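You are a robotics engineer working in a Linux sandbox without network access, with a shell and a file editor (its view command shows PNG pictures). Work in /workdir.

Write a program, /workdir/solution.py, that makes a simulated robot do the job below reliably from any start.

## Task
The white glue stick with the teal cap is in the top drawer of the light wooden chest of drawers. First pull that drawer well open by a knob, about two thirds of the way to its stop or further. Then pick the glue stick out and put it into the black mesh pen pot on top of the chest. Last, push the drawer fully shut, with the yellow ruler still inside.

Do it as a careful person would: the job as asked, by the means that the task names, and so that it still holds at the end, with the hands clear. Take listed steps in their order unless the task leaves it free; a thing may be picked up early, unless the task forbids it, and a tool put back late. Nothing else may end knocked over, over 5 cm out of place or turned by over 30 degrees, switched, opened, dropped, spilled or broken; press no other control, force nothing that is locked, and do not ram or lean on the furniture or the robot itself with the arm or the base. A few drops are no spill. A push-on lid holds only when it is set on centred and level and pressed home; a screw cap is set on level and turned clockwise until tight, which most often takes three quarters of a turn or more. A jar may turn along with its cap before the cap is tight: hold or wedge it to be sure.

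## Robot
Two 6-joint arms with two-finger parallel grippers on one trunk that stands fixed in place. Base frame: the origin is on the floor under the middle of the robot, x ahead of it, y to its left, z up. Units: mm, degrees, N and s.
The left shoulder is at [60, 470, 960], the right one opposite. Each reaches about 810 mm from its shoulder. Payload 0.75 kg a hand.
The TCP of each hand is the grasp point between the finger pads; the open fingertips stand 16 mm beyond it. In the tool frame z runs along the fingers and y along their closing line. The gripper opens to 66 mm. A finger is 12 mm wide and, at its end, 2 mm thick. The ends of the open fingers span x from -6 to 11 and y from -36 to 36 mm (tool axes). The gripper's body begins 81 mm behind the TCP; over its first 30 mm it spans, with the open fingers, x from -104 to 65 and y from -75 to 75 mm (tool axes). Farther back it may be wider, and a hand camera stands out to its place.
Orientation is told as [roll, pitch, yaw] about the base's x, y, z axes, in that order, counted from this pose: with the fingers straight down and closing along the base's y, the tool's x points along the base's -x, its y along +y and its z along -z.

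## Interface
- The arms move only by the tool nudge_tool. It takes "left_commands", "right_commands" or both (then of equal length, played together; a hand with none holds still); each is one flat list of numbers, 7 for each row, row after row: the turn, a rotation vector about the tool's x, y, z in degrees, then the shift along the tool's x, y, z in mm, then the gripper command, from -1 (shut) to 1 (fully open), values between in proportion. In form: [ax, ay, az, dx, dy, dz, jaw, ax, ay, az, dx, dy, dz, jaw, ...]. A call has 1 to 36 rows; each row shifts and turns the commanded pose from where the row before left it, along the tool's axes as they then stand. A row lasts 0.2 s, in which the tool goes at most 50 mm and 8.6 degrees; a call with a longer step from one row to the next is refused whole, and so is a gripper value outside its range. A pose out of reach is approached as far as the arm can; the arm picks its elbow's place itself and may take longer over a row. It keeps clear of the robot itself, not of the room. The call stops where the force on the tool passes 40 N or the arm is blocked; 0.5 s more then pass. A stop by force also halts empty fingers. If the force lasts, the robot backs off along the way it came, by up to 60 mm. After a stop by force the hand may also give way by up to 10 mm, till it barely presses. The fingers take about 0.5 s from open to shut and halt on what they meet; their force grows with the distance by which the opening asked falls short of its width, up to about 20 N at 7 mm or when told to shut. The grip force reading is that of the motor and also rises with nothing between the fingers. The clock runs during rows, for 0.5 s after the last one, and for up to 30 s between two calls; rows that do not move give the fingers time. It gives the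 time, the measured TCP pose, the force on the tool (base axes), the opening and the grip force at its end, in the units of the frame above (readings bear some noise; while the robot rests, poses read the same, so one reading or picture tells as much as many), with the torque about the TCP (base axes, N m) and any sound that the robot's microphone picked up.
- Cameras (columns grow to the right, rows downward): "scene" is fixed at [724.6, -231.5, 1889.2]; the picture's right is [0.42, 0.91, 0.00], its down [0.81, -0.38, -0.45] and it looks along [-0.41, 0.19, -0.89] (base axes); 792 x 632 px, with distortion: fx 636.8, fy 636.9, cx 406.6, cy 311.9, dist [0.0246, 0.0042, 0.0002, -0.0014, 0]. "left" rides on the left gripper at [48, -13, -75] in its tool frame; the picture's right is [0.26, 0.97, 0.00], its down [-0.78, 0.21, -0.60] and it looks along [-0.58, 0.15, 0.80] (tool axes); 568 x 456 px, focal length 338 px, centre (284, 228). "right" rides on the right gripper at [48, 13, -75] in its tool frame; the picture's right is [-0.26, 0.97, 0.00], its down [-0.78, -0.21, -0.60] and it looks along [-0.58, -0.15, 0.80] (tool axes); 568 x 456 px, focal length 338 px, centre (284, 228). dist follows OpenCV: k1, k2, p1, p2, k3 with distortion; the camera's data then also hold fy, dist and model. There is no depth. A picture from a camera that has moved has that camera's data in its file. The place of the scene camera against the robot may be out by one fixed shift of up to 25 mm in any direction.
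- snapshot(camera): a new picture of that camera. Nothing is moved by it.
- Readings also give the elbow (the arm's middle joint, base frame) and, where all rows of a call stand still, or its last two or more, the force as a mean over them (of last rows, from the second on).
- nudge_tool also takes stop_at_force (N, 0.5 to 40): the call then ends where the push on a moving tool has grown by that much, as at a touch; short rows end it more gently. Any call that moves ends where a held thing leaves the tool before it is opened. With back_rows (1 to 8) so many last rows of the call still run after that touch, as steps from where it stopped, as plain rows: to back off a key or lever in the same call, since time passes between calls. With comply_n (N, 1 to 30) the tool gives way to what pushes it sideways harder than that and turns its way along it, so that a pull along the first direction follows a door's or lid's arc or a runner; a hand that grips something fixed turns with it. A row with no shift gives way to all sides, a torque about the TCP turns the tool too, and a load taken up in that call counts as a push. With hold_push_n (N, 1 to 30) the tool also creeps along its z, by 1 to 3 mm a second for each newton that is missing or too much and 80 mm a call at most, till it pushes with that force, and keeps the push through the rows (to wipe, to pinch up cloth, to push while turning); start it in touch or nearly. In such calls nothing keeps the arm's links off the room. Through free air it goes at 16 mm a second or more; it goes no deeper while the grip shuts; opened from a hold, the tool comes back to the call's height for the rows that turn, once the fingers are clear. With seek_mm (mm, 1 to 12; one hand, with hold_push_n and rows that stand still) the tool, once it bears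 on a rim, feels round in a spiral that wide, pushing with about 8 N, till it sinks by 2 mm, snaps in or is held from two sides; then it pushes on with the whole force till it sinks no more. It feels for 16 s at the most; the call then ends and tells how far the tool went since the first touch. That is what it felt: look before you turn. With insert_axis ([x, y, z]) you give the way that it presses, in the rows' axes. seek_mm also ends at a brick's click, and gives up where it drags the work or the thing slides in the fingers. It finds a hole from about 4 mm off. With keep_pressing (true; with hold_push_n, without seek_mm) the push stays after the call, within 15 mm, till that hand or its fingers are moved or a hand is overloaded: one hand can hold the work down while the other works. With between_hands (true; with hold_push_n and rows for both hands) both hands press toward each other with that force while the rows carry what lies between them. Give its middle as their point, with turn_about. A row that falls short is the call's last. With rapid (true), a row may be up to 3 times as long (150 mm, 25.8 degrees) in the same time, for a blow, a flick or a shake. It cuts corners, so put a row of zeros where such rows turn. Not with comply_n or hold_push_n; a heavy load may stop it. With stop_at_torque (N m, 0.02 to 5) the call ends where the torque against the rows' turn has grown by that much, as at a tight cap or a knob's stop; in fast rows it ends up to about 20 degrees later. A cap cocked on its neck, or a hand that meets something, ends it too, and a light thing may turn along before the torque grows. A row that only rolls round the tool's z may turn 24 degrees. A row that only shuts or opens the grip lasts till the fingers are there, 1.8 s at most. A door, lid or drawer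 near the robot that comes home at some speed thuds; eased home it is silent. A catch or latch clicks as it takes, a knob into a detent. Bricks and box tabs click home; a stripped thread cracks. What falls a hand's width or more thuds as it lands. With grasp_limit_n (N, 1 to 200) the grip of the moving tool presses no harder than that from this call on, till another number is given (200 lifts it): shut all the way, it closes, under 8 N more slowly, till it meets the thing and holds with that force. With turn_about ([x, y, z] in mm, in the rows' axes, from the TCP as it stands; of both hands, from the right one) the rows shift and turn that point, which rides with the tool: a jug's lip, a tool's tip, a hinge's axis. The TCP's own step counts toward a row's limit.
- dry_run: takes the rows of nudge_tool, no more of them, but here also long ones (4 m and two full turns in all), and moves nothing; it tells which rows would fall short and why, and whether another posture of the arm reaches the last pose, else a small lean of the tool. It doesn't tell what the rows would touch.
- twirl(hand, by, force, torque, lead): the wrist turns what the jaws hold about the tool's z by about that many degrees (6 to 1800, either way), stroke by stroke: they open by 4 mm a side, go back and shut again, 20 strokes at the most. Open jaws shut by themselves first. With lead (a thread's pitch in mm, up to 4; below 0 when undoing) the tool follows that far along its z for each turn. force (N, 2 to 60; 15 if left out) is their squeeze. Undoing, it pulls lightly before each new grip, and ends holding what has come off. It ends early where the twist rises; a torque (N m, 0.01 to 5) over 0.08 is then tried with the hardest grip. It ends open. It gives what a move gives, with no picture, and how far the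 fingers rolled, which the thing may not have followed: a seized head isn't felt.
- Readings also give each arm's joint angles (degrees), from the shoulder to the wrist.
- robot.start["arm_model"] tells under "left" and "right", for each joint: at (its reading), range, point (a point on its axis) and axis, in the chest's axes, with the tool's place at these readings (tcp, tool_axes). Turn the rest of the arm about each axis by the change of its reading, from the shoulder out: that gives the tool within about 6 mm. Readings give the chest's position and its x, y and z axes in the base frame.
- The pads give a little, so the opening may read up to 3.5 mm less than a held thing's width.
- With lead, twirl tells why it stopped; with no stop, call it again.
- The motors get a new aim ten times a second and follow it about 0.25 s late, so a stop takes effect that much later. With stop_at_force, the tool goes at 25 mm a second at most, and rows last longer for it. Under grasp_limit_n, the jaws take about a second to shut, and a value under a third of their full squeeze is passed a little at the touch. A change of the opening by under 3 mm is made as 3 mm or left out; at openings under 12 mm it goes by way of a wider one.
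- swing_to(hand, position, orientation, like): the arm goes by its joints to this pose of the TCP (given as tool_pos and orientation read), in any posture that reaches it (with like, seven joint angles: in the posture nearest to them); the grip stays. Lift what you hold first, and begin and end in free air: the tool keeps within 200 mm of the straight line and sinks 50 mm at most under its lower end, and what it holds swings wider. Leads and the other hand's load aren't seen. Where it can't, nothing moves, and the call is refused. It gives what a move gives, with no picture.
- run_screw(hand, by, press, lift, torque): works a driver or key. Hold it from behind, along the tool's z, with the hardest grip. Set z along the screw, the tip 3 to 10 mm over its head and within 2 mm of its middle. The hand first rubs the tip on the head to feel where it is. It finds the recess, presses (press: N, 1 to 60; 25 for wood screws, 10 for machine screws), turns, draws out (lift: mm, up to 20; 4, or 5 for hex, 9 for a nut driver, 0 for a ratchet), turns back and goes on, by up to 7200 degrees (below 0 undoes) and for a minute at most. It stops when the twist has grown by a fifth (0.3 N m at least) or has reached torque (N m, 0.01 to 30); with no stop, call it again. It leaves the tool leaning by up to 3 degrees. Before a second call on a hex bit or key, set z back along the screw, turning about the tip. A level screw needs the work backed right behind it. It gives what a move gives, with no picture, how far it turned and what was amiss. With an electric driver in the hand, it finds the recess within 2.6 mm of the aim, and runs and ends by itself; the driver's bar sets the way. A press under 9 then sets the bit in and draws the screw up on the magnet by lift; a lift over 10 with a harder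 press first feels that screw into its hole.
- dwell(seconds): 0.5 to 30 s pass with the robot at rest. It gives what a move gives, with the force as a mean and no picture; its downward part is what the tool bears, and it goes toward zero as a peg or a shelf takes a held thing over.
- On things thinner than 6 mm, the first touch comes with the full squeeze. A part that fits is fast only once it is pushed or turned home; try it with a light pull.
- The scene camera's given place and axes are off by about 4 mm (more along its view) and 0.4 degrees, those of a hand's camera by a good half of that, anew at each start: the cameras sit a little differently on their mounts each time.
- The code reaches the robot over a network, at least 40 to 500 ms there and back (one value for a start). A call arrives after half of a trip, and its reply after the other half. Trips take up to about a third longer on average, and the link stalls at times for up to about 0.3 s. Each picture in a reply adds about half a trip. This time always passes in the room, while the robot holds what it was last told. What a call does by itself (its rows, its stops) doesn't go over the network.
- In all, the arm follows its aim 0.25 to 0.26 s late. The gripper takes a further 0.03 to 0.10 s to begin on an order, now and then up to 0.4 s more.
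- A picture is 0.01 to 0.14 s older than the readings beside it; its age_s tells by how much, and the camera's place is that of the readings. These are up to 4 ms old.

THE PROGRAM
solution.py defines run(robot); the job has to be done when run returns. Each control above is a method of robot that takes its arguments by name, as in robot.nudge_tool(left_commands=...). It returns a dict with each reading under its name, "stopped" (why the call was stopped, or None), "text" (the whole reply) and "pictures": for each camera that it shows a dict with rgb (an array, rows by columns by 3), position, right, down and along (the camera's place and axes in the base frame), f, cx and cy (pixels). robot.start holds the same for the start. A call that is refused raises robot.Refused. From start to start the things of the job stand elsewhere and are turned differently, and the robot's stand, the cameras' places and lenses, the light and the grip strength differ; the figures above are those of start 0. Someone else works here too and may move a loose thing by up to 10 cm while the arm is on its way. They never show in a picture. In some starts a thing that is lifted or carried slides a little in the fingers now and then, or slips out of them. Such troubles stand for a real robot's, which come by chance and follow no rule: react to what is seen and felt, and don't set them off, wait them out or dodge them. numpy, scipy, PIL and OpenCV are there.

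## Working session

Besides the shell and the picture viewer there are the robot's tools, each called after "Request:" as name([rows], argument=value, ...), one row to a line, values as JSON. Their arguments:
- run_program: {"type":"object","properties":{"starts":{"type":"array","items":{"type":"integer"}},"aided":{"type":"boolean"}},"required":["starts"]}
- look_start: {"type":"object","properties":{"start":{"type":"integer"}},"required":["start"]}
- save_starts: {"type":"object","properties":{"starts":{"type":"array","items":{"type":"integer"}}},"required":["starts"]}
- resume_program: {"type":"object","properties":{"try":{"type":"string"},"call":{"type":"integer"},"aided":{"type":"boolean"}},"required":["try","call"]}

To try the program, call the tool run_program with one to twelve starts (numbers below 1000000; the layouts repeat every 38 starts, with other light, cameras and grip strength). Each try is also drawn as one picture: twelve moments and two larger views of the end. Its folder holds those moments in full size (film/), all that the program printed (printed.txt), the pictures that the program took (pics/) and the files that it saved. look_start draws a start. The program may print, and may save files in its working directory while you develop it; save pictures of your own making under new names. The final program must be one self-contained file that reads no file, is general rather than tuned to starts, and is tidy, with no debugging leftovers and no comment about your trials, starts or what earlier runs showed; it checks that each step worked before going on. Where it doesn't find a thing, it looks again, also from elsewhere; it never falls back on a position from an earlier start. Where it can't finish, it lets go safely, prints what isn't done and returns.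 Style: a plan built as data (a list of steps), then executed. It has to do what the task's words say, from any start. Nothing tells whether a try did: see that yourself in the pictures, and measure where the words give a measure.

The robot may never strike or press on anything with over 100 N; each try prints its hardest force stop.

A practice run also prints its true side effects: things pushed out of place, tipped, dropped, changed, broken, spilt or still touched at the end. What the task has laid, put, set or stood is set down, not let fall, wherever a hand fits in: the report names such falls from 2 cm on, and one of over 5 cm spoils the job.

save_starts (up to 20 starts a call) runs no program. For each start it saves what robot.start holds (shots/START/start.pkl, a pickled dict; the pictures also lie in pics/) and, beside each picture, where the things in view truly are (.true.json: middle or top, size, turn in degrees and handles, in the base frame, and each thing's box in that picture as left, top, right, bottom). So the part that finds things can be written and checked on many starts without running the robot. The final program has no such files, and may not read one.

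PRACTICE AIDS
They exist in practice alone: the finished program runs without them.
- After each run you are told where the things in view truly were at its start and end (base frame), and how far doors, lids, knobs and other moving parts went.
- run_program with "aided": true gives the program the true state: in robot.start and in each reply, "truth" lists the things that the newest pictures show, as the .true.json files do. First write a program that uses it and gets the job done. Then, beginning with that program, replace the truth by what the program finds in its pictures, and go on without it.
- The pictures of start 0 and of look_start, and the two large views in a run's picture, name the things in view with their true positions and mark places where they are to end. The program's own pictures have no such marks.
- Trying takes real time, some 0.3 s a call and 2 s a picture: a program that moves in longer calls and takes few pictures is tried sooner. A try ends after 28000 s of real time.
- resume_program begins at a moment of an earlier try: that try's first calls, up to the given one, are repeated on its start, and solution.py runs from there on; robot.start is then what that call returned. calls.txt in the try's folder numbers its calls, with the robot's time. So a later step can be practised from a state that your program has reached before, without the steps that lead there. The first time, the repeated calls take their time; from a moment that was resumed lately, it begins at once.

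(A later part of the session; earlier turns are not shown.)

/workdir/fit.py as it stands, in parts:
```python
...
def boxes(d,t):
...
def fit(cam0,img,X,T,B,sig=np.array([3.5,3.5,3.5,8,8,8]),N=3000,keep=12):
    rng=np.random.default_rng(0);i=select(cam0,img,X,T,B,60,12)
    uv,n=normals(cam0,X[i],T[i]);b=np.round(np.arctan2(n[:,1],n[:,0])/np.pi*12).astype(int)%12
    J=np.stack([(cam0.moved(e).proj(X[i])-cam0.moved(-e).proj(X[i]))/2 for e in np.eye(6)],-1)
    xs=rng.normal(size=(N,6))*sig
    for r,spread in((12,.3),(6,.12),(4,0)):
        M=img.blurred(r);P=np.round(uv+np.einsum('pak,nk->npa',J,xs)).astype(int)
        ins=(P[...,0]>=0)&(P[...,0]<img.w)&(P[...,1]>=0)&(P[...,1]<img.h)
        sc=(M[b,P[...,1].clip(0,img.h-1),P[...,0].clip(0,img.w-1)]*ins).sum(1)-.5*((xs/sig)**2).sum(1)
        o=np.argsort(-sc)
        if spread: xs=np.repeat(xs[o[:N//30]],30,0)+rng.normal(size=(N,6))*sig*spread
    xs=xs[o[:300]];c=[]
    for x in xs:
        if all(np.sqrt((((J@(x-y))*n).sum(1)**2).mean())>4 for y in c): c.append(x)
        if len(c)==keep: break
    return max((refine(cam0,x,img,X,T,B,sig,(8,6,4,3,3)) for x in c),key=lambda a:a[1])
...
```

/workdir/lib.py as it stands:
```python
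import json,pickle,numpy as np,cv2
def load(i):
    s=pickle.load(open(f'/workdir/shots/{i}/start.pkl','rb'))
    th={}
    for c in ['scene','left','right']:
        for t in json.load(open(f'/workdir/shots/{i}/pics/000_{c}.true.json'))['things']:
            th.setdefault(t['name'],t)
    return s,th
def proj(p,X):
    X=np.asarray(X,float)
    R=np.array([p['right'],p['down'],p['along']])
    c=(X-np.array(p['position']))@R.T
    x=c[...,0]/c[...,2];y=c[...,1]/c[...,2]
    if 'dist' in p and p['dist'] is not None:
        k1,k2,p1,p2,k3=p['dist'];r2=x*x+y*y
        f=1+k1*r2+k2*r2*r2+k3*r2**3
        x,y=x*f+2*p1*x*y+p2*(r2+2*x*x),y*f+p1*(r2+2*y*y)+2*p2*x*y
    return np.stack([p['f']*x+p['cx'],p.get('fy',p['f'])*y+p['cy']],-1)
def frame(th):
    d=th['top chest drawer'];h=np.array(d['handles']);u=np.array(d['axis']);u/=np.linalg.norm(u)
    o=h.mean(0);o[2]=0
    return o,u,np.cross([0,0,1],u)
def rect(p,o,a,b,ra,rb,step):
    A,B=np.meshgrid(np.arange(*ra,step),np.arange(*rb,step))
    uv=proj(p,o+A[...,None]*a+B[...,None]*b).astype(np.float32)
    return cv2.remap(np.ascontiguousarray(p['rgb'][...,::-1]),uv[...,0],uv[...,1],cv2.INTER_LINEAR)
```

View /workdir/v/a.png

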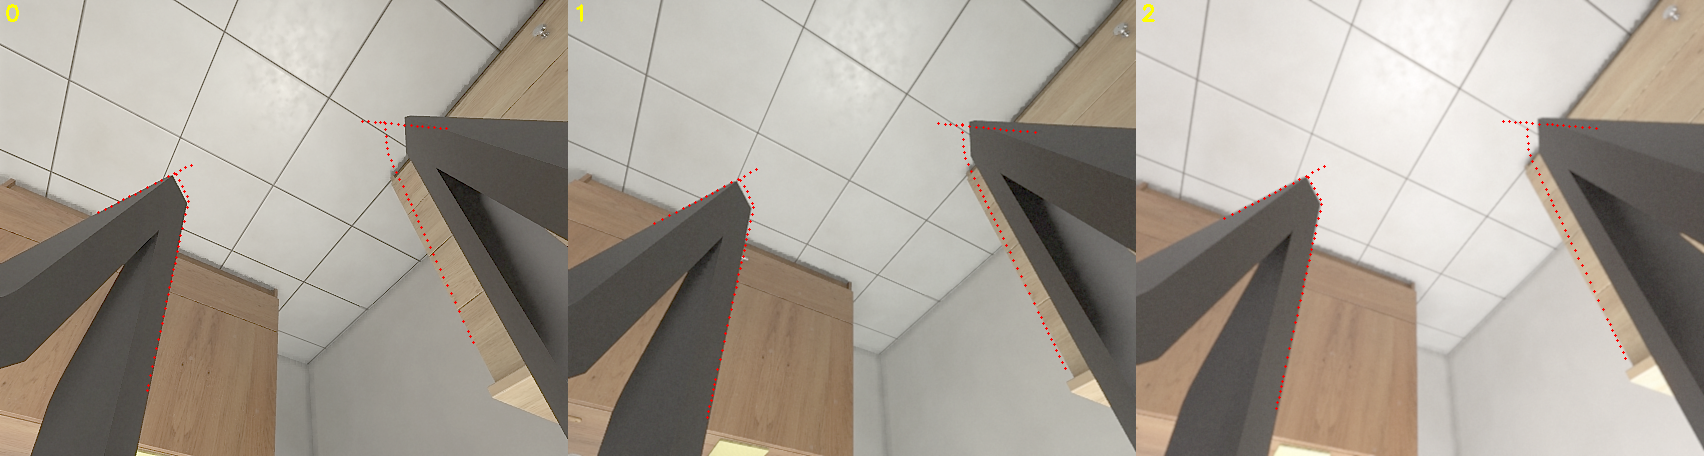

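```bash
mkdir -p /workdir/src; cd /workdir/src; cat > 10_head.py <<'E'
"""Open the top drawer, move the glue stick from it into the pen pot, and shut the drawer.

Places are kept in the chest's frame: its origin is on the floor, midway under the two knobs of the
shut top drawer; u points the way the drawers open, v to the right of someone facing them, z up.
The arms truly stand a few degrees off their readings, so every picture from a hand is first matched
to an edge model of the chest. That gives the joints' errors and the drawer's opening.
Units: mm and degrees.
"""
import itertools

import cv2
import numpy as np
from scipy.optimize import least_squares
from scipy.spatial.transform import Rotation

OUT, SIDEWAYS, UP = np.eye(3)

# The chest of drawers.
TOP_FRONT, TOP_BACK, TOP_HALF, TOP_UNDER, TOP_Z = -9.0, -459.0, 400.0, 882.0, 900.0
FACE_U, FACE_BACK, FACE_HALF, FACE_LOW, FACE_HIGH = -23.0, -41.0, 387.0, 693.0, 876.0
BOX_HALF, BOX_WALL, BOX_FLOOR, BOX_RIM, BOX_BACK = 359.0, 13.0, 730.0, 835.0, -420.0
KNOB_V, KNOB_Z, KNOB_RADIUS = 201.0, 786.0, 18.0
DRAWER_PITCH, DRAWER_TRAVEL = 188.0, 343.0

# The pen pot and the glue stick.
POT_RADIUS, POT_BAND, POT_FLOOR, POT_RIM = 40.0, 6.0, 905.0, 998.0
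STICK_LENGTH, STICK_RADIUS, CAP_LENGTH = 97.0, 12.3, 40.0

# The robot: the plate that carries the arms (base frame), and the hands (tool frame).
PLATE = np.array([[-240.0, -600.0, 773.0], [180.0, 600.0, 833.0]])
JAW_MAX, TIP_Z = 66.0, 16.0
LEFT_CAMERA_PLACE = np.array([47.6, -12.7, -74.7])
LEFT_CAMERA_AXES = np.array([[0.2560, 0.9667, 0.0], [-0.7758, 0.2054, -0.5966], [-0.5767, 0.1527, 0.8025]])


class Failure(Exception):
    """A step that did not work and cannot be mended."""


# ---------------------------------------------------------------- geometry

def unit(vectors):
    return vectors / np.linalg.norm(vectors, axis=-1, keepdims=True)


def about(axis, degrees):
    """Rotation matrices about coordinate axis 0, 1 or 2, for one angle or an array of them."""
    angle = np.radians(degrees)
    i, j = (axis + 1) % 3, (axis + 2) % 3
    matrix = np.zeros(np.shape(angle) + (3, 3))
    matrix[..., axis, axis] = 1
    matrix[..., i, i] = matrix[..., j, j] = np.cos(angle)
    matrix[..., j, i] = np.sin(angle)
    matrix[..., i, j] = -np.sin(angle)
    return matrix


def spin(vector):
    return Rotation.from_rotvec(vector, degrees=True).as_matrix()


def spin_of(matrix):
    return Rotation.from_matrix(matrix).as_rotvec(degrees=True)


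def turned(matrices, vectors):
    return np.einsum("...ij,...j->...i", matrices, vectors)


def hand_axes(closing, pointing):
    """Tool axes, as columns, from the fingers' closing line and the way they point."""
    closing, pointing = np.broadcast_arrays(closing, pointing)
    return np.stack([np.cross(closing, pointing), closing, pointing], -1)


def straight(start, end, count):
    """Poses along a straight line, without the first."""
    share = np.arange(1, count + 1)[:, None] / count
    return start[0] + share * (end[0] - start[0]), start[1] @ spin(share * spin_of(start[1].T @ end[1]))


def circle(centre, axis, radius, count=40):
    first = unit(np.cross(axis, UP if abs(axis[2]) < 0.9 else OUT))
    angle = np.linspace(0, 2 * np.pi, count, endpoint=False)[:, None]
    return centre + radius * (np.cos(angle) * first + np.sin(angle) * np.cross(axis, first))


def line(start, end, step=4.0):
    return np.linspace(start, end, max(3, int(np.linalg.norm(np.subtract(end, start)) / step)))


def box_distance(points, box):
    beyond = np.maximum(box[0] - points, points - box[1])
    return np.sqrt((np.maximum(beyond, 0) ** 2).sum(-1)) + np.minimum(beyond.max(-1), 0)


def segment_distance(points, start, end):
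    along = end - start
    share = np.clip(((points - start) * along).sum(-1) / (along ** 2).sum(-1), 0, 1)
    return np.linalg.norm(points - start - share[..., None] * along, axis=-1)


def hidden(points, eye, boxes):
    """Which points lie behind one of the boxes, as seen from the eye."""
    if not len(boxes):
        return np.zeros(len(points), bool)
    ray = (eye - points)[:, None] + 1e-9
    low = (boxes[:, 0] + 0.7 - points[:, None]) / ray
    high = (boxes[:, 1] - 0.7 - points[:, None]) / ray
    enter, leave = np.minimum(low, high).max(2), np.maximum(low, high).min(2)
    return ((enter < leave) & (leave > 0) & (enter < 1)).any(1)


# ---------------------------------------------------------------- shapes

class Outline:
    """The edges of a thing as points with their directions, and the boxes that may hide them."""

    def __init__(self, curves, boxes=()):
        self.points = np.vstack(curves)
        self.tangents = unit(np.vstack([np.gradient(curve, axis=0) for curve in curves]))
        self.boxes = np.array(boxes, float)


def chest_boxes(opening):
    back = FACE_BACK + opening
    return np.array([
        [(TOP_BACK, -TOP_HALF, TOP_UNDER), (TOP_FRONT, TOP_HALF, TOP_Z)],
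        [(TOP_BACK, -FACE_HALF, 0), (FACE_U, FACE_HALF, FACE_HIGH - DRAWER_PITCH)],
        [(TOP_BACK, -FACE_HALF, 0), (FACE_BACK, -BOX_HALF, TOP_UNDER)],
        [(TOP_BACK, BOX_HALF, 0), (FACE_BACK, FACE_HALF, TOP_UNDER)],
        [(back, -FACE_HALF, FACE_LOW), (FACE_U + opening, FACE_HALF, FACE_HIGH)],
        [(BOX_BACK, -BOX_HALF, BOX_FLOOR - 20), (back, BOX_HALF, BOX_FLOOR)],
        [(BOX_BACK, -BOX_HALF, BOX_FLOOR), (back, BOX_WALL - BOX_HALF, BOX_RIM)],
        [(BOX_BACK, BOX_HALF - BOX_WALL, BOX_FLOOR), (back, BOX_HALF, BOX_RIM)],
    ])


def chest_curves():
    """The chest's edges: those that stay, and those that go with the top drawer."""
    def across(u, half, z):
        return line((u, -half, z), (u, half, z))

    fixed = [across(TOP_FRONT, TOP_HALF, TOP_Z), across(TOP_FRONT, TOP_HALF, TOP_UNDER),
             across(TOP_BACK, TOP_HALF, TOP_Z)]
    fixed += [across(FACE_U, FACE_HALF, FACE_LOW - k * DRAWER_PITCH) for k in (1, 2)]
    moving = [across(FACE_U, FACE_HALF, FACE_HIGH), across(FACE_U, FACE_HALF, FACE_LOW),
              across(FACE_BACK, FACE_HALF, FACE_HIGH)]
    for side in (-1, 1):
        top, face, knob = side * TOP_HALF, side * FACE_HALF, side * KNOB_V
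        fixed += [line((TOP_FRONT, top, TOP_Z), (TOP_BACK, top, TOP_Z)),
                  line((TOP_FRONT, top, TOP_Z), (TOP_FRONT, top, TOP_UNDER), 2),
                  line((FACE_U, face, FACE_LOW - 3 * DRAWER_PITCH), (FACE_U, face, FACE_HIGH - DRAWER_PITCH))]
        fixed += [circle(np.array([0, knob, KNOB_Z - k * DRAWER_PITCH]), OUT, KNOB_RADIUS) for k in (1, 2)]
        moving += [line((FACE_U, face, FACE_LOW), (FACE_U, face, FACE_HIGH)),
                   line((FACE_U, face, FACE_HIGH), (FACE_BACK, face, FACE_HIGH), 2),
                   line((FACE_BACK, side * BOX_HALF, BOX_RIM), (BOX_BACK, side * BOX_HALF, BOX_RIM)),
                   circle(np.array([0, knob, KNOB_Z]), OUT, KNOB_RADIUS, 80)]
    return Outline(fixed + moving), sum(map(len, fixed))


class ChestOutline:
    SHUT, FIXED_COUNT = chest_curves()

    def __init__(self, opening):
        self.points, self.tangents = self.SHUT.points.copy(), self.SHUT.tangents
        self.points[self.FIXED_COUNT:, 0] += opening
        self.boxes = chest_boxes(opening)


def plate_outline():
    (x0, y0, z0), (x1, y1, z1) = PLATE
    corners = [(x0, y0), (x1, y0), (x1, y1), (x0, y1)]
    return Outline([line((*corners[k - 1], z), (*corners[k], z), 8) for k in range(4) for z in (z0, z1)], [PLATE])


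def pot_outline(centre):
    return Outline([circle(np.array([*centre, z]), UP, POT_RADIUS, 90) for z in (TOP_Z, POT_RIM)])


def finger_section(z, width):
    """Corners of the finger on the tool's +y side, cut across at z."""
    back = TIP_Z - z
    return np.array([(x, width / 2 + y, z) for x in (-0.5 - 0.18 * back, 11 + 0.28 * back)
                     for y in (0, 2 + 0.41 * back)])


def finger_outline(width):
    """The fingers' edges that a hand's camera sees against the room."""
    tip, back = finger_section(TIP_Z, width), finger_section(TIP_Z - 60, width)
    ridge = tip[3] + (8.3, 9.0, -35)
    curves = [line(tip[0], tip[2], 1)[1:-1], line(tip[0], back[0], 1)[1:], line(tip[3], ridge, 1)[1:]]
    return Outline([curve * (1, side, 1) for curve in curves for side in (-1, 1)])


def hand_spheres(width):
    """Spheres that cover a hand with a safety margin, which is least at the fingertips."""
    def grid(*ranges):
        return np.array(list(itertools.product(*ranges)), float)

    parts = [(finger_section(z, width) * (1, side, 1), 1 + (TIP_Z - z) / 16)
             for z in (TIP_Z, 8, 0, -8, -16, -24, -34, -46, -62) for side in (-1, 1)]
    parts += [(grid((-18, 22), range(-70, 71, 20), (-86,)), 14),
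              (grid((-98, -70), (-15, 15), (-103, -125)), 20),
              (grid((54,), (-13, 13), (-81,)), 19),
              (grid((-45, 0), (-15, 15), (-115,)), 30),
              (grid((0,), (0,), (-140, -170, -200)), 45)]
    return np.vstack([p for p, _ in parts]), np.concatenate([np.full(len(p), float(r)) for p, r in parts])


E
cat > 20_vision.py <<'E'
# ---------------------------------------------------------------- cameras and pictures

class Camera:
    """A lens at a place; the rows of axes are the picture's right, its down and the line of sight."""

    def __init__(self, lens, place, axes):
        self.lens, self.place, self.axes = lens, place, axes

    @classmethod
    def of(cls, picture):
        left, _, right = np.linalg.svd(np.array([picture["right"], picture["down"], picture["along"]]))
        return cls(picture, np.array(picture["position"], float), left @ right)

    def nudged(self, change):
        """Turned by the first three numbers and shifted by the next three."""
        return Camera(self.lens, self.place + change[3:6], self.axes @ spin(change[:3]).T)

    def inside(self, origin, axes):
        """The same camera told in the frame that has this origin and these axes."""
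        return Camera(self.lens, (self.place - origin) @ axes, self.axes @ axes)

    def outside(self, origin, axes):
        """The reverse of inside."""
        return Camera(self.lens, origin + axes @ self.place, self.axes @ axes.T)

    def depth(self, points):
        return (points - self.place) @ self.axes[2]

    def project(self, points):
        local = (points - self.place) @ self.axes.T
        depth = np.maximum(local[..., 2], 1.0)
        x, y = np.clip(local[..., 0] / depth, -20, 20), np.clip(local[..., 1] / depth, -20, 20)
        lens = self.lens
        if lens.get("dist") is not None:
            k1, k2, p1, p2, k3 = lens["dist"]
            r2 = np.minimum(x * x + y * y, 1.5)
            gain = 1 + r2 * (k1 + r2 * (k2 + r2 * k3))
            x, y = (x * gain + 2 * p1 * x * y + p2 * (r2 + 2 * x * x),
                    y * gain + p1 * (r2 + 2 * y * y) + 2 * p2 * x * y)
        return np.stack([lens["f"] * x + lens["cx"], lens.get("fy", lens["f"]) * y + lens["cy"]], -1)

    def on_level(self, pixel, height):
        """Where the ray through a pixel meets a level plane (the slight distortion is left out)."""
        lens = self.lens
        ray = np.array([(pixel[0] - lens["cx"]) / lens["f"], (pixel[1] - lens["cy"]) / lens["f"], 1]) @ self.axes
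        return self.place + ray * (height - self.place[2]) / ray[2]


def sample(image, pixels, mode=cv2.INTER_LINEAR):
    """The image at an array of pixels; zero outside it."""
    flat = pixels.reshape(-1, pixels.shape[-2], 2).astype(np.float32)
    values = cv2.remap(image, flat[..., 0], flat[..., 1], mode)
    return values.reshape(pixels.shape[:-1] + image.shape[2:])


class Picture:
    """A picture with its gradients of lightness and warmth, and the part that no finger covers."""

    DIRECTIONS = 12

    def __init__(self, rgb, free=None):
        self.colour = cv2.GaussianBlur(np.asarray(rgb, np.float32), (0, 0), 1.0)
        total = self.colour.sum(2) + 40
        self.lightness = np.log(total)
        self.warmth = (self.colour[..., 0] - self.colour[..., 2]) / total
        self.gradients = np.dstack([cv2.Sobel(plane, -1, dx, 1 - dx) / 8
                                    for plane in (self.lightness, 3 * self.warmth) for dx in (1, 0)])
        self.free = np.ones(total.shape, np.float32) if free is None else free

    @staticmethod
    def strength(gradients, normal):
        """How clear an edge across this normal is, from 0 to 1."""
        gx, gy, nx, ny = gradients[..., 0::2], gradients[..., 1::2], normal[..., :1], normal[..., 1:]
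        excess = np.linalg.norm(gx * nx + gy * ny, axis=-1) - 2 * np.linalg.norm(gy * nx - gx * ny, axis=-1)
        excess = np.maximum(excess - 0.006, 0)
        return excess / (excess + 0.03)

    def edge_maps(self):
        angles = np.arange(self.DIRECTIONS) * np.pi / self.DIRECTIONS
        normals = np.column_stack([np.cos(angles), np.sin(angles)]).astype(np.float32)
        return [cv2.GaussianBlur(self.strength(self.gradients, n) * self.free, (0, 0), 1.5) for n in normals]

    def nearest_edges(self, pixels, normals, reach):
        """For each pixel: how far along its normal the best edge lies, and how clear it is."""
        offsets = np.arange(-reach, reach + 0.1, 0.5)
        probes = pixels[:, None] + offsets[:, None] * normals[:, None]
        clear = self.strength(sample(self.gradients, probes), normals[:, None]) * sample(self.free, probes)
        peaks = np.zeros_like(clear)
        peaks[:, 1:-1] = clear[:, 1:-1] * (clear[:, 1:-1] >= clear[:, 2:]) * (clear[:, 1:-1] > clear[:, :-2])
        best = (peaks * np.exp(-0.5 * (offsets / (0.6 * reach)) ** 2)).argmax(1)
        return offsets[best], peaks[np.arange(len(pixels)), best]


class Belief:
    """Some numbers and their covariance."""

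    def __init__(self, mean, cov):
        self.mean, self.cov = np.array(mean, float), np.array(cov, float)

    @classmethod
    def around(cls, mean, spread):
        return cls(np.zeros(len(spread)) + mean, np.diag(np.square(spread)))

    def joined(self, mean, spread):
        """With further numbers that are independent of these."""
        both = Belief.around(np.append(self.mean, mean), np.append(0 * self.mean, spread))
        both.cov[:len(self.mean), :len(self.mean)] = self.cov
        return both

    def first(self, count):
        return Belief(self.mean[:count], self.cov[:count, :count])


class EdgeMatch:
    """Finds the numbers for which an outline lies on the edges in a picture.

    model(numbers) gives a camera and an outline. The result is in belief; score is about the number
    of outline points that lie on a clear edge.
    """

    def __init__(self, picture, model, prior, draws=3000, noise=3.0):
        self.picture, self.model, self.prior, self.noise = picture, model, prior, noise
        self.firmness = np.linalg.inv(prior.cov)
        starts = [prior.mean] + (self.guesses(draws) if draws else [])
        self.score, self.belief = max((self.refined(start) for start in starts), key=lambda found: found[0])

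    def surprise(self, numbers):
        change = numbers - self.prior.mean
        return 0.5 * ((change @ self.firmness) * change).sum(-1)

    def in_view(self, numbers, margin=0, spacing=7):
        """The outline's points that show, thinned out evenly, with their pixels and normals."""
        camera, outline = self.model(numbers)
        pixels = camera.project(outline.points)
        size = np.array(self.picture.free.shape[::-1])
        shown = np.flatnonzero((camera.depth(outline.points) > 20)
                               & ((pixels > -margin) & (pixels < size + margin)).all(1))
        chosen = []
        for index in shown[~hidden(outline.points[shown], camera.place, outline.boxes)]:
            if not chosen or np.abs(pixels[index] - pixels[chosen[-1]]).max() >= spacing:
                chosen.append(index)
        along = unit(camera.project(outline.points[chosen] + 0.05 * outline.tangents[chosen]) - pixels[chosen] + 1e-9)
        return chosen, pixels[chosen], along[:, ::-1] * (-1, 1)

    def slopes(self, numbers, chosen, pixels):
        moved = [self.model(numbers + step) for step in 0.01 * np.eye(len(numbers))]
        return np.stack([camera.project(outline.points[chosen]) - pixels for camera, outline in moved], -1) / 0.01

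    def guesses(self, draws, most=10):
        """A random search from coarse to fine; gives a few guesses that differ from one another."""
        chosen, pixels, normals = self.in_view(self.prior.mean, margin=60, spacing=10)
        if len(chosen) < 8:
            return []
        slopes = self.slopes(self.prior.mean, chosen, pixels)
        direction = np.round(np.arctan2(normals[:, 1], normals[:, 0]) / np.pi * Picture.DIRECTIONS).astype(int)
        random, root = np.random.default_rng(0), np.linalg.cholesky(self.prior.cov)
        edge_maps, changes = self.picture.edge_maps(), np.zeros((draws // 30, len(root)))
        for spread, blur in ((1.0, 12), (0.3, 6), (0.12, 4)):
            changes = np.repeat(changes[:draws // 30], 30, 0)
            changes += spread * random.normal(size=changes.shape) @ root.T
            disc = cv2.getStructuringElement(cv2.MORPH_ELLIPSE, (blur + 1, blur + 1))
            maps = np.stack([np.pad(cv2.GaussianBlur(cv2.dilate(m, disc), (0, 0), blur / 2), 1) for m in edge_maps])
            at = np.round(pixels + 1 + np.einsum("pak,nk->npa", slopes, changes)).astype(int)
            at = np.clip(at, 0, np.array(maps.shape[:0:-1]) - 1)
            scores = maps[direction % Picture.DIRECTIONS, at[..., 1], at[..., 0]].sum(1)
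            changes = changes[np.argsort(self.surprise(self.prior.mean + changes) - scores)]
        across, kept = np.einsum("pak,pa->pk", slopes, normals), []
        for change in changes[:draws // 10]:
            if len(kept) < most and all(np.sqrt(np.mean((across @ (change - other)) ** 2)) > 3 for other in kept):
                kept.append(change)
        return [self.prior.mean + change for change in kept]

    def refined(self, numbers):
        for reach in (9, 6, 4, 3, 3):
            chosen, pixels, normals = self.in_view(numbers)
            if len(chosen) < 8:
                return -np.inf, self.prior
            offsets, clear = self.picture.nearest_edges(pixels, normals, reach)
            across = np.einsum("pak,pa->pk", self.slopes(numbers, chosen, pixels), normals)
            step = np.zeros(len(numbers))
            for _ in range(3):
                weights = clear / (1 + ((offsets - across @ step) * 3 / reach) ** 2) / self.noise ** 2
                firmness = across.T @ (across * weights[:, None]) + self.firmness
                step = np.linalg.solve(firmness, across.T @ (weights * offsets)
                                       - self.firmness @ (numbers - self.prior.mean))
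            numbers = numbers + step
        misses = (offsets - across @ step) / 1.5
        score = (clear * np.exp(-0.5 * misses ** 2) - 0.1 * sample(self.picture.free, pixels)).sum()
        return score - self.surprise(numbers), Belief(numbers, np.linalg.inv(firmness))


def free_of_fingers(camera, width):
    """The part of a hand camera's picture that the fingers leave free; the camera is in the tool frame."""
    covered = np.zeros(camera.lens["rgb"].shape[:2], np.uint8)
    for side in (-1, 1):
        corners = np.vstack([finger_section(z, width) for z in (TIP_Z, -56)]) * (1, side, 1)
        cv2.fillConvexPoly(covered, cv2.convexHull(camera.project(corners).astype(np.int32)), 1)
    return 1 - cv2.dilate(covered, np.ones((13, 13), np.uint8)).astype(np.float32)


# ---------------------------------------------------------------- finding things

def woodness(picture):
    """From 0 to 1: how much a pixel looks like light wood, with the picture's colour cast taken out."""
    red, green, blue = np.moveaxis(picture.colour + 8, -1, 0)
    yellow, orange = np.log(green / blue), np.log(red / green)
    plain = yellow <= np.percentile(yellow, 40)
    yellow, orange = yellow - np.median(yellow[plain]), orange - np.median(orange[plain])
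    return (np.clip((yellow - 0.12) / 0.1, 0, 1) * np.clip((yellow + 0.15 - orange) / 0.1, 0, 1)).astype(np.float32)


def chest_guesses(camera, picture, cell=6.0, span=1500.0, most=6):
    """Rough places (x, y, heading) of the chest, from its top as seen from above; the camera is in the base frame."""
    steps = np.arange(-span, span, cell)
    level = np.stack(np.broadcast_arrays(steps[:, None], steps[None, :], TOP_Z), -1)
    wood, depth, width = woodness(picture) * picture.free, int((TOP_FRONT - TOP_BACK) / cell), int(2 * TOP_HALF / cell)
    planes = np.dstack([wood, picture.lightness + wood, picture.free])
    found = []
    for heading in np.arange(0, 360, 1.5):
        points = level @ about(2, heading).T
        above = sample(planes, camera.project(points)) * (camera.depth(points) > 50)[..., None]
        wood, shade, seen = above[..., 0], above[..., 1], above[..., 2] > 0.99

        def rim(axis, outward):
            inner, outer = (np.roll(shade, s, axis) for s in (outward, -outward))
            valid = np.roll(seen, outward, axis) & np.roll(seen, -outward, axis)
            drop = np.maximum(inner - outer, 0) * np.roll(wood, outward, axis) * valid
            size = (width, 1) if axis == 0 else (1, depth)
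            return cv2.boxFilter(drop / (drop + 0.3), -1, size, normalize=False)

        score = (np.roll(rim(0, 1), -(depth // 2), 0) + np.roll(rim(0, -1), depth // 2, 0)
                 + np.roll(rim(1, 1), -(width // 2), 1) + np.roll(rim(1, -1), width // 2, 1)
                 + cv2.boxFilter(wood - 0.4 * seen, -1, (width, depth), normalize=False) / 40)
        facing_robot = steps[:, None] < -depth * cell / 2
        row, column = np.unravel_index((score * facing_robot).argmax(), score.shape)
        origin = about(2, heading) @ (steps[row] - (TOP_FRONT + TOP_BACK) / 2, steps[column], 0)
        found.append((score[row, column], np.array([origin[0], origin[1], heading])))
    peaks = [here for k, here in enumerate(found) if here[0] >= max(found[k - 1][0], found[(k + 1) % len(found)][0])]
    return [place for _, place in sorted(peaks, key=lambda peak: -peak[0])[:most]]


E
cat > ../tv1.py <<'E'
import sys,time
from lib import load,frame
exec(open('src/10_head.py').read()+open('src/20_vision.py').read())
np.set_printoptions(suppress=True,linewidth=200,precision=1)
for i in map(int,sys.argv[1:]) if len(sys.argv)>1 else range(38):
    s,th=load(i);o,u,v=frame(th);p=s['pictures']['scene'];t0=time.time()
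    cam=Camera.of(p);pic=Picture(p['rgb']);pl=plate_outline()
    m=EdgeMatch(pic,lambda x:(cam.nudged(x),pl),Belief.around(0,[.3]*3+[11]*3))
    G=chest_guesses(cam.nudged(m.belief.mean),pic);t1=time.time()
    ch=ChestOutline(0)
    M=[EdgeMatch(pic,lambda x:(cam.nudged(x).inside(np.array([x[6],x[7],0]),about(2,x[8])),ch),m.belief.joined(g,[8,8,1]),1500) for g in G[:3]]
    b=max(M,key=lambda a:a.score);tr=np.array([o[0],o[1],np.degrees(np.arctan2(u[1],u[0]))%360])
    print(i,'plate',round(m.score),m.belief.mean,'guess',G[0]-tr,[round(a.score) for a in M],'err',b.belief.mean[6:]-tr,round(t1-t0,1),round(time.time()-t1,1))
E
cd ..; python3 tv1.py
```

```text
0 plate 116 [0.1 0.2 0.1 1.9 1.9 1.8] guess [-1.2  1.5  0. ] [55, 37, -6] err [7.2 2.5 0.1] 4.1 1.2
1 plate 53 [-0.   0.  -0.   1.3 -0.3  8.3] guess [-5.5 16.9  0. ] [71, 17, 24] err [ 5.6 16.7 -0. ] 4.0 1.3
2 plate 65 [ 0.  -0.   0.3 11.3  0.  12.7] guess [-1.3  6.8  0. ] [55, 37, 2] err [6.7 6.4 0. ] 4.0 1.2
3 plate 122 [-0.1  0.1 -0.1 13.4 -3.5  7.6] guess [ 1.5 -1.7  0. ] [48, 28, 2] err [ 5.9 -2.2  0.1] 3.9 1.1
4 plate 66 [ 0.1  0.2  0.2 -6.  -2.1  2.6] guess [1.5 1.6 0. ] [65, 29, -12] err [6.4 3.2 0.2] 3.8 1.1
5 plate 89 [ 0.2  0.1  0.1 -0.9  6.2  3.5] guess [1.5 1.6 0. ] [76, 38, -9] err [6.2 0.7 0. ] 3.5 1.1
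6 plate 84 [ 0.1  0.1  0.1 16.2  3.4 10.4] guess [-2.8 -2.7  0. ] [57, 35, 2] err [5.6 2.1 0.1] 3.6 1.0
7 plate 63 [ 0.1 -0.   0.3 11.5 -0.1  7.9] guess [ -6.4 585.9 -88.5] [30, 42, 1] err [6.1 6.1 0. ] 3.6 1.0
8 plate 32 [ 0.   0.1  0.1 -2.4 -0.   0.3] guess [  4.1 -18.6   0. ] [115, 28, -12] err [  5.2 -18.5   0.2] 3.7 1.2
9 plate 102 [-0.1  0.1  0.2 11.6 -2.3 -5.4] guess [-0.1 -0.   0. ] [63, 33, -1] err [5.8 0.6 0. ] 3.8 1.1
10 plate 89 [-0.1 -0.   0.  12.  -3.2  1.9] guess [1.5 4.2 0. ] [86, 31, 3] err [6.5 4.7 0. ] 3.6 1.0
11 plate 96 [ 0.1  0.2  0.1 -4.3  4.2 10.2] guess [7.3 1.5 0. ] [70, 27, -2] err [ 7.8 -0.2  0.2] 3.6 1.1
12 plate 94 [-0.1  0.2  0.1  2.3 -1.5 -0.1] guess [-1.2 -1.6  0. ] [47, 20, 17] err [5.8 0.8 0.3] 3.5 1.0
13 plate 74 [ 0.2  0.1 -0.1  6.3 12.7  3.8] guess [-1.2 -1.6  0. ] [111, 26, -7] err [6.2 2.5 0.1] 3.5 1.1
14 plate 86 [ 0.1 -0.   0.1  1.3  1.4  3. ] guess [ 1.5 -4.3  0. ] [49, 37, 1] err [ 7.1 -3.1  0.2] 3.6 1.1
15 plate 78 [ 0.3  0.   0.1 -0.1 12.4 -2. ] guess [-0.1  2.6  0. ] [114, 28, 1] err [ 7.   4.5 -0. ] 3.6 1.0
16 plate 66 [-0.   0.2 -0.2 -5.5  2.8  5.9] guess [-0.1 -0.   0. ] [47, 24, -11] err [-12.5  -9.2  -0.2] 3.6 1.2
17 plate 60 [-0.1  0.1 -0.2 -1.5 -2.3 -0.9] guess [  7.1 573.1 -91.5] [50, 55, 5] err [ 4.5 -3.4 -0.1] 3.6 1.0
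18 plate 91 [ 0.   0.1 -0.1  3.5  4.3  9.2] guess [4.2 6.9 0. ] [51, 31, 1] err [ 6.3  8.5 -0. ] 3.6 1.1
19 plate 71 [-0.  -0.2  0.1 10.6 -2.6 -3.1] guess [1.5 4.2 0. ] [92, 28, -6] err [7.4 7.4 0.1] 3.7 1.1
20 plate 39 [-0.   0.  -0.1 -1.5  0.   0. ] guess [3.1 8.4 0. ] [86, 68, -11] err [ 4.6  9.7 -0. ] 3.7 1.2
21 plate 111 [ 0.   0.3 -0.  -7.8  2.9  8.6] guess [3.  2.6 0. ] [128, 36, -6] err [ 6.6  4.2 -0. ] 3.6 1.0
22 plate 127 [-0.1  0.   0.  11.2 -1.4  3.6] guess [  4.1 581.2 -90. ] [22, 34, -8] err [ 5.8  2.9 -0.1] 3.5 1.0
23 plate 103 [ 0.   0.1  0.4 12.5 -6.6  5.9] guess [-0.1 -2.7  0. ] [43, 20, 5] err [ 5.2 -0.4  0.1] 3.5 1.0
24 plate 127 [ 0.   0.2  0.1 -1.4  2.   1.2] guess [ 3.  -5.8  0. ] [72, 31, -2] err [ 7.7 -2.9 -0. ] 3.6 1.1
25 plate 67 [-0.2 -0.1  0.  19.1 -5.9  3.9] guess [1.5 4.2 0. ] [86, 19, -2] err [ 6.3  4.3 -0.1] 3.6 1.0
26 plate 89 [ 0.1  0.2 -0.1 -3.2  5.8  6.2] guess [3.  2.6 0. ] [52, 34, 5] err [6.5 5.2 0.2] 3.6 1.0
27 plate 76 [-0.1  0.  -0.2  0.1  1.4  0.6] guess [3.  5.8 0. ] [92, 35, 1] err [8.  4.5 0.2] 3.4 1.0
28 plate 47 [-0.2  0.1 -0.2 -4.7 -6.5 14.8] guess [10.  4.  0.] [76, 14, 10] err [6.7 3.7 0. ] 3.4 1.1
29 plate 55 [-0.   0.2 -0.2 -8.6 -1.2  8.1] guess [ 1.5 -6.9  0. ] [102, 32, 9] err [ 6.  -1.8  0.1] 3.4 1.1
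30 plate 97 [-0.   0.1 -0.1  7.  10.  -5.8] guess [-1.2  1.5  0. ] [62, 37, -4] err [5.6 1.3 0. ] 3.6 1.1
31 plate 46 [ 0.   0.   0.1 -0.   0.  -0. ] guess [ -0.1 -19.7   0. ] [77, 48, -8] err [  6.4 -18.9   0.1] 3.6 1.1
32 plate 63 [ 0.1  0.3 -0.2 -2.7  8.2  9.8] guess [ 3.1 -0.   0. ] [91, 33, -1] err [6.4 0.8 0.1] 3.6 1.0
33 plate 85 [ 0.  -0.   0.1 11.3 -2.9  6.5] guess [ 1.5 -4.3  0. ] [49, 39, 0] err [ 6.5 -4.3 -0. ] 3.5 1.1
34 plate 72 [-0.   0.2 -0.2 -7.6  1.5  1.1] guess [ -4.4 -12.8   0. ] [42, 27, 9] err [  2.4 -10.5   0.1] 3.6 1.1
35 plate 59 [-0.  -0.  -0.1 11.  -1.1  8.5] guess [1.5 1.6 0. ] [109, 34, 1] err [6.5 1.2 0.1] 3.6 1.0
36 plate 89 [ 0.  -0.1 -0.  15.8  0.2  6.6] guess [4.1 6.8 0. ] [79, 29, 1] err [6.7 6.2 0.1] 3.5 0.9
37 plate 120 [-0.   0.3 -0.1  7.5  7.5  3.9] guess [  3.  574.3 -90. ] [25, 52, -2] err [ 5.7 -3.2 -0.1] 3.4 1.0
```

```bash
cd /workdir; ls; cat src/10_head.py
```

```text
base.py
fit.py
fits4.pkl
kin.py
lib.py
mont.py
pics
probe1.py
probe2.py
runs
shots
solution.py
src
start0
startfits.pkl
t1.py
t2.py
t3.py
t4.py
t5.py
t6.py
t7.py
t8.py
t9.py
tab.py
tv1.py
v
"""Open the top drawer, move the glue stick from it into the pen pot, and shut the drawer.

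Places are kept in the chest's frame: its origin is on the floor, midway under the two knobs of the
shut top drawer; u points the way the drawers open, v to the right of someone facing them, z up.
The arms truly stand a few degrees off their readings, so every picture from a hand is first matched
to an edge model of the chest. That gives the joints' errors and the drawer's opening.
Units: mm and degrees.
"""
import itertools

import cv2
import numpy as np
from scipy.optimize import least_squares
from scipy.spatial.transform import Rotation

OUT, SIDEWAYS, UP = np.eye(3)

# The chest of drawers.
TOP_FRONT, TOP_BACK, TOP_HALF, TOP_UNDER, TOP_Z = -9.0, -459.0, 400.0, 882.0, 900.0
FACE_U, FACE_BACK, FACE_HALF, FACE_LOW, FACE_HIGH = -23.0, -41.0, 387.0, 693.0, 876.0
BOX_HALF, BOX_WALL, BOX_FLOOR, BOX_RIM, BOX_BACK = 359.0, 13.0, 730.0, 835.0, -420.0
KNOB_V, KNOB_Z, KNOB_RADIUS = 201.0, 786.0, 18.0
DRAWER_PITCH, DRAWER_TRAVEL = 188.0, 343.0

# The pen pot and the glue stick.
POT_RADIUS, POT_BAND, POT_FLOOR, POT_RIM = 40.0, 6.0, 905.0, 998.0
STICK_LENGTH, STICK_RADIUS, CAP_LENGTH = 97.0, 12.3, 40.0

# The robot: the plate that carries the arms (base frame), and the hands (tool frame).
PLATE = np.array([[-240.0, -600.0, 773.0], [180.0, 600.0, 833.0]])
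JAW_MAX, TIP_Z = 66.0, 16.0
LEFT_CAMERA_PLACE = np.array([47.6, -12.7, -74.7])
LEFT_CAMERA_AXES = np.array([[0.2560, 0.9667, 0.0], [-0.7758, 0.2054, -0.5966], [-0.5767, 0.1527, 0.8025]])


class Failure(Exception):
    """A step that did not work and cannot be mended."""


# ---------------------------------------------------------------- geometry

def unit(vectors):
    return vectors / np.linalg.norm(vectors, axis=-1, keepdims=True)


def about(axis, degrees):
    """Rotation matrices about coordinate axis 0, 1 or 2, for one angle or an array of them."""
    angle = np.radians(degrees)
    i, j = (axis + 1) % 3, (axis + 2) % 3
    matrix = np.zeros(np.shape(angle) + (3, 3))
    matrix[..., axis, axis] = 1
    matrix[..., i, i] = matrix[..., j, j] = np.cos(angle)
    matrix[..., j, i] = np.sin(angle)
    matrix[..., i, j] = -np.sin(angle)
    return matrix


def spin(vector):
    return Rotation.from_rotvec(vector, degrees=True).as_matrix()


def spin_of(matrix):
    return Rotation.from_matrix(matrix).as_rotvec(degrees=True)


def turned(matrices, vectors):
    return np.einsum("...ij,...j->...i", matrices, vectors)


def hand_axes(closing, pointing):
    """Tool axes, as columns, from the fingers' closing line and the way they point."""
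    closing, pointing = np.broadcast_arrays(closing, pointing)
    return np.stack([np.cross(closing, pointing), closing, pointing], -1)


def straight(start, end, count):
    """Poses along a straight line, without the first."""
    share = np.arange(1, count + 1)[:, None] / count
    return start[0] + share * (end[0] - start[0]), start[1] @ spin(share * spin_of(start[1].T @ end[1]))


def circle(centre, axis, radius, count=40):
    first = unit(np.cross(axis, UP if abs(axis[2]) < 0.9 else OUT))
    angle = np.linspace(0, 2 * np.pi, count, endpoint=False)[:, None]
    return centre + radius * (np.cos(angle) * first + np.sin(angle) * np.cross(axis, first))


def line(start, end, step=4.0):
    return np.linspace(start, end, max(3, int(np.linalg.norm(np.subtract(end, start)) / step)))


def box_distance(points, box):
    beyond = np.maximum(box[0] - points, points - box[1])
    return np.sqrt((np.maximum(beyond, 0) ** 2).sum(-1)) + np.minimum(beyond.max(-1), 0)


def segment_distance(points, start, end):
    along = end - start
    share = np.clip(((points - start) * along).sum(-1) / (along ** 2).sum(-1), 0, 1)
    return np.linalg.norm(points - start - share[..., None] * along, axis=-1)


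def hidden(points, eye, boxes):
    """Which points lie behind one of the boxes, as seen from the eye."""
    if not len(boxes):
        return np.zeros(len(points), bool)
    ray = (eye - points)[:, None] + 1e-9
    low = (boxes[:, 0] + 0.7 - points[:, None]) / ray
    high = (boxes[:, 1] - 0.7 - points[:, None]) / ray
    enter, leave = np.minimum(low, high).max(2), np.maximum(low, high).min(2)
    return ((enter < leave) & (leave > 0) & (enter < 1)).any(1)


# ---------------------------------------------------------------- shapes

class Outline:
    """The edges of a thing as points with their directions, and the boxes that may hide them."""

    def __init__(self, curves, boxes=()):
        self.points = np.vstack(curves)
        self.tangents = unit(np.vstack([np.gradient(curve, axis=0) for curve in curves]))
        self.boxes = np.array(boxes, float)


def chest_boxes(opening):
    back = FACE_BACK + opening
    return np.array([
        [(TOP_BACK, -TOP_HALF, TOP_UNDER), (TOP_FRONT, TOP_HALF, TOP_Z)],
        [(TOP_BACK, -FACE_HALF, 0), (FACE_U, FACE_HALF, FACE_HIGH - DRAWER_PITCH)],
        [(TOP_BACK, -FACE_HALF, 0), (FACE_BACK, -BOX_HALF, TOP_UNDER)],
        [(TOP_BACK, BOX_HALF, 0), (FACE_BACK, FACE_HALF, TOP_UNDER)],
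        [(back, -FACE_HALF, FACE_LOW), (FACE_U + opening, FACE_HALF, FACE_HIGH)],
        [(BOX_BACK, -BOX_HALF, BOX_FLOOR - 20), (back, BOX_HALF, BOX_FLOOR)],
        [(BOX_BACK, -BOX_HALF, BOX_FLOOR), (back, BOX_WALL - BOX_HALF, BOX_RIM)],
        [(BOX_BACK, BOX_HALF - BOX_WALL, BOX_FLOOR), (back, BOX_HALF, BOX_RIM)],
    ])


def chest_curves():
    """The chest's edges: those that stay, and those that go with the top drawer."""
    def across(u, half, z):
        return line((u, -half, z), (u, half, z))

    fixed = [across(TOP_FRONT, TOP_HALF, TOP_Z), across(TOP_FRONT, TOP_HALF, TOP_UNDER),
             across(TOP_BACK, TOP_HALF, TOP_Z)]
    fixed += [across(FACE_U, FACE_HALF, FACE_LOW - k * DRAWER_PITCH) for k in (1, 2)]
    moving = [across(FACE_U, FACE_HALF, FACE_HIGH), across(FACE_U, FACE_HALF, FACE_LOW),
              across(FACE_BACK, FACE_HALF, FACE_HIGH)]
    for side in (-1, 1):
        top, face, knob = side * TOP_HALF, side * FACE_HALF, side * KNOB_V
        fixed += [line((TOP_FRONT, top, TOP_Z), (TOP_BACK, top, TOP_Z)),
                  line((TOP_FRONT, top, TOP_Z), (TOP_FRONT, top, TOP_UNDER), 2),
                  line((FACE_U, face, FACE_LOW - 3 * DRAWER_PITCH), (FACE_U, face, FACE_HIGH - DRAWER_PITCH))]
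        fixed += [circle(np.array([0, knob, KNOB_Z - k * DRAWER_PITCH]), OUT, KNOB_RADIUS) for k in (1, 2)]
        moving += [line((FACE_U, face, FACE_LOW), (FACE_U, face, FACE_HIGH)),
                   line((FACE_U, face, FACE_HIGH), (FACE_BACK, face, FACE_HIGH), 2),
                   line((FACE_BACK, side * BOX_HALF, BOX_RIM), (BOX_BACK, side * BOX_HALF, BOX_RIM)),
                   circle(np.array([0, knob, KNOB_Z]), OUT, KNOB_RADIUS, 80)]
    return Outline(fixed + moving), sum(map(len, fixed))


class ChestOutline:
    SHUT, FIXED_COUNT = chest_curves()

    def __init__(self, opening):
        self.points, self.tangents = self.SHUT.points.copy(), self.SHUT.tangents
        self.points[self.FIXED_COUNT:, 0] += opening
        self.boxes = chest_boxes(opening)


def plate_outline():
    (x0, y0, z0), (x1, y1, z1) = PLATE
    corners = [(x0, y0), (x1, y0), (x1, y1), (x0, y1)]
    return Outline([line((*corners[k - 1], z), (*corners[k], z), 8) for k in range(4) for z in (z0, z1)], [PLATE])


def pot_outline(centre):
    return Outline([circle(np.array([*centre, z]), UP, POT_RADIUS, 90) for z in (TOP_Z, POT_RIM)])


def finger_section(z, width):
    """Corners of the finger on the tool's +y side, cut across at z."""
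    back = TIP_Z - z
    return np.array([(x, width / 2 + y, z) for x in (-0.5 - 0.18 * back, 11 + 0.28 * back)
                     for y in (0, 2 + 0.41 * back)])


def finger_outline(width):
    """The fingers' edges that a hand's camera sees against the room."""
    tip, back = finger_section(TIP_Z, width), finger_section(TIP_Z - 60, width)
    ridge = tip[3] + (8.3, 9.0, -35)
    curves = [line(tip[0], tip[2], 1)[1:-1], line(tip[0], back[0], 1)[1:], line(tip[3], ridge, 1)[1:]]
    return Outline([curve * (1, side, 1) for curve in curves for side in (-1, 1)])


def hand_spheres(width):
    """Spheres that cover a hand with a safety margin, which is least at the fingertips."""
    def grid(*ranges):
        return np.array(list(itertools.product(*ranges)), float)

    parts = [(finger_section(z, width) * (1, side, 1), 1 + (TIP_Z - z) / 16)
             for z in (TIP_Z, 8, 0, -8, -16, -24, -34, -46, -62) for side in (-1, 1)]
    parts += [(grid((-18, 22), range(-70, 71, 20), (-86,)), 14),
              (grid((-98, -70), (-15, 15), (-103, -125)), 20),
              (grid((54,), (-13, 13), (-81,)), 19),
              (grid((-45, 0), (-15, 15), (-115,)), 30),
              (grid((0,), (0,), (-140, -170, -200)), 45)]
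    return np.vstack([p for p, _ in parts]), np.concatenate([np.full(len(p), float(r)) for p, r in parts])
```

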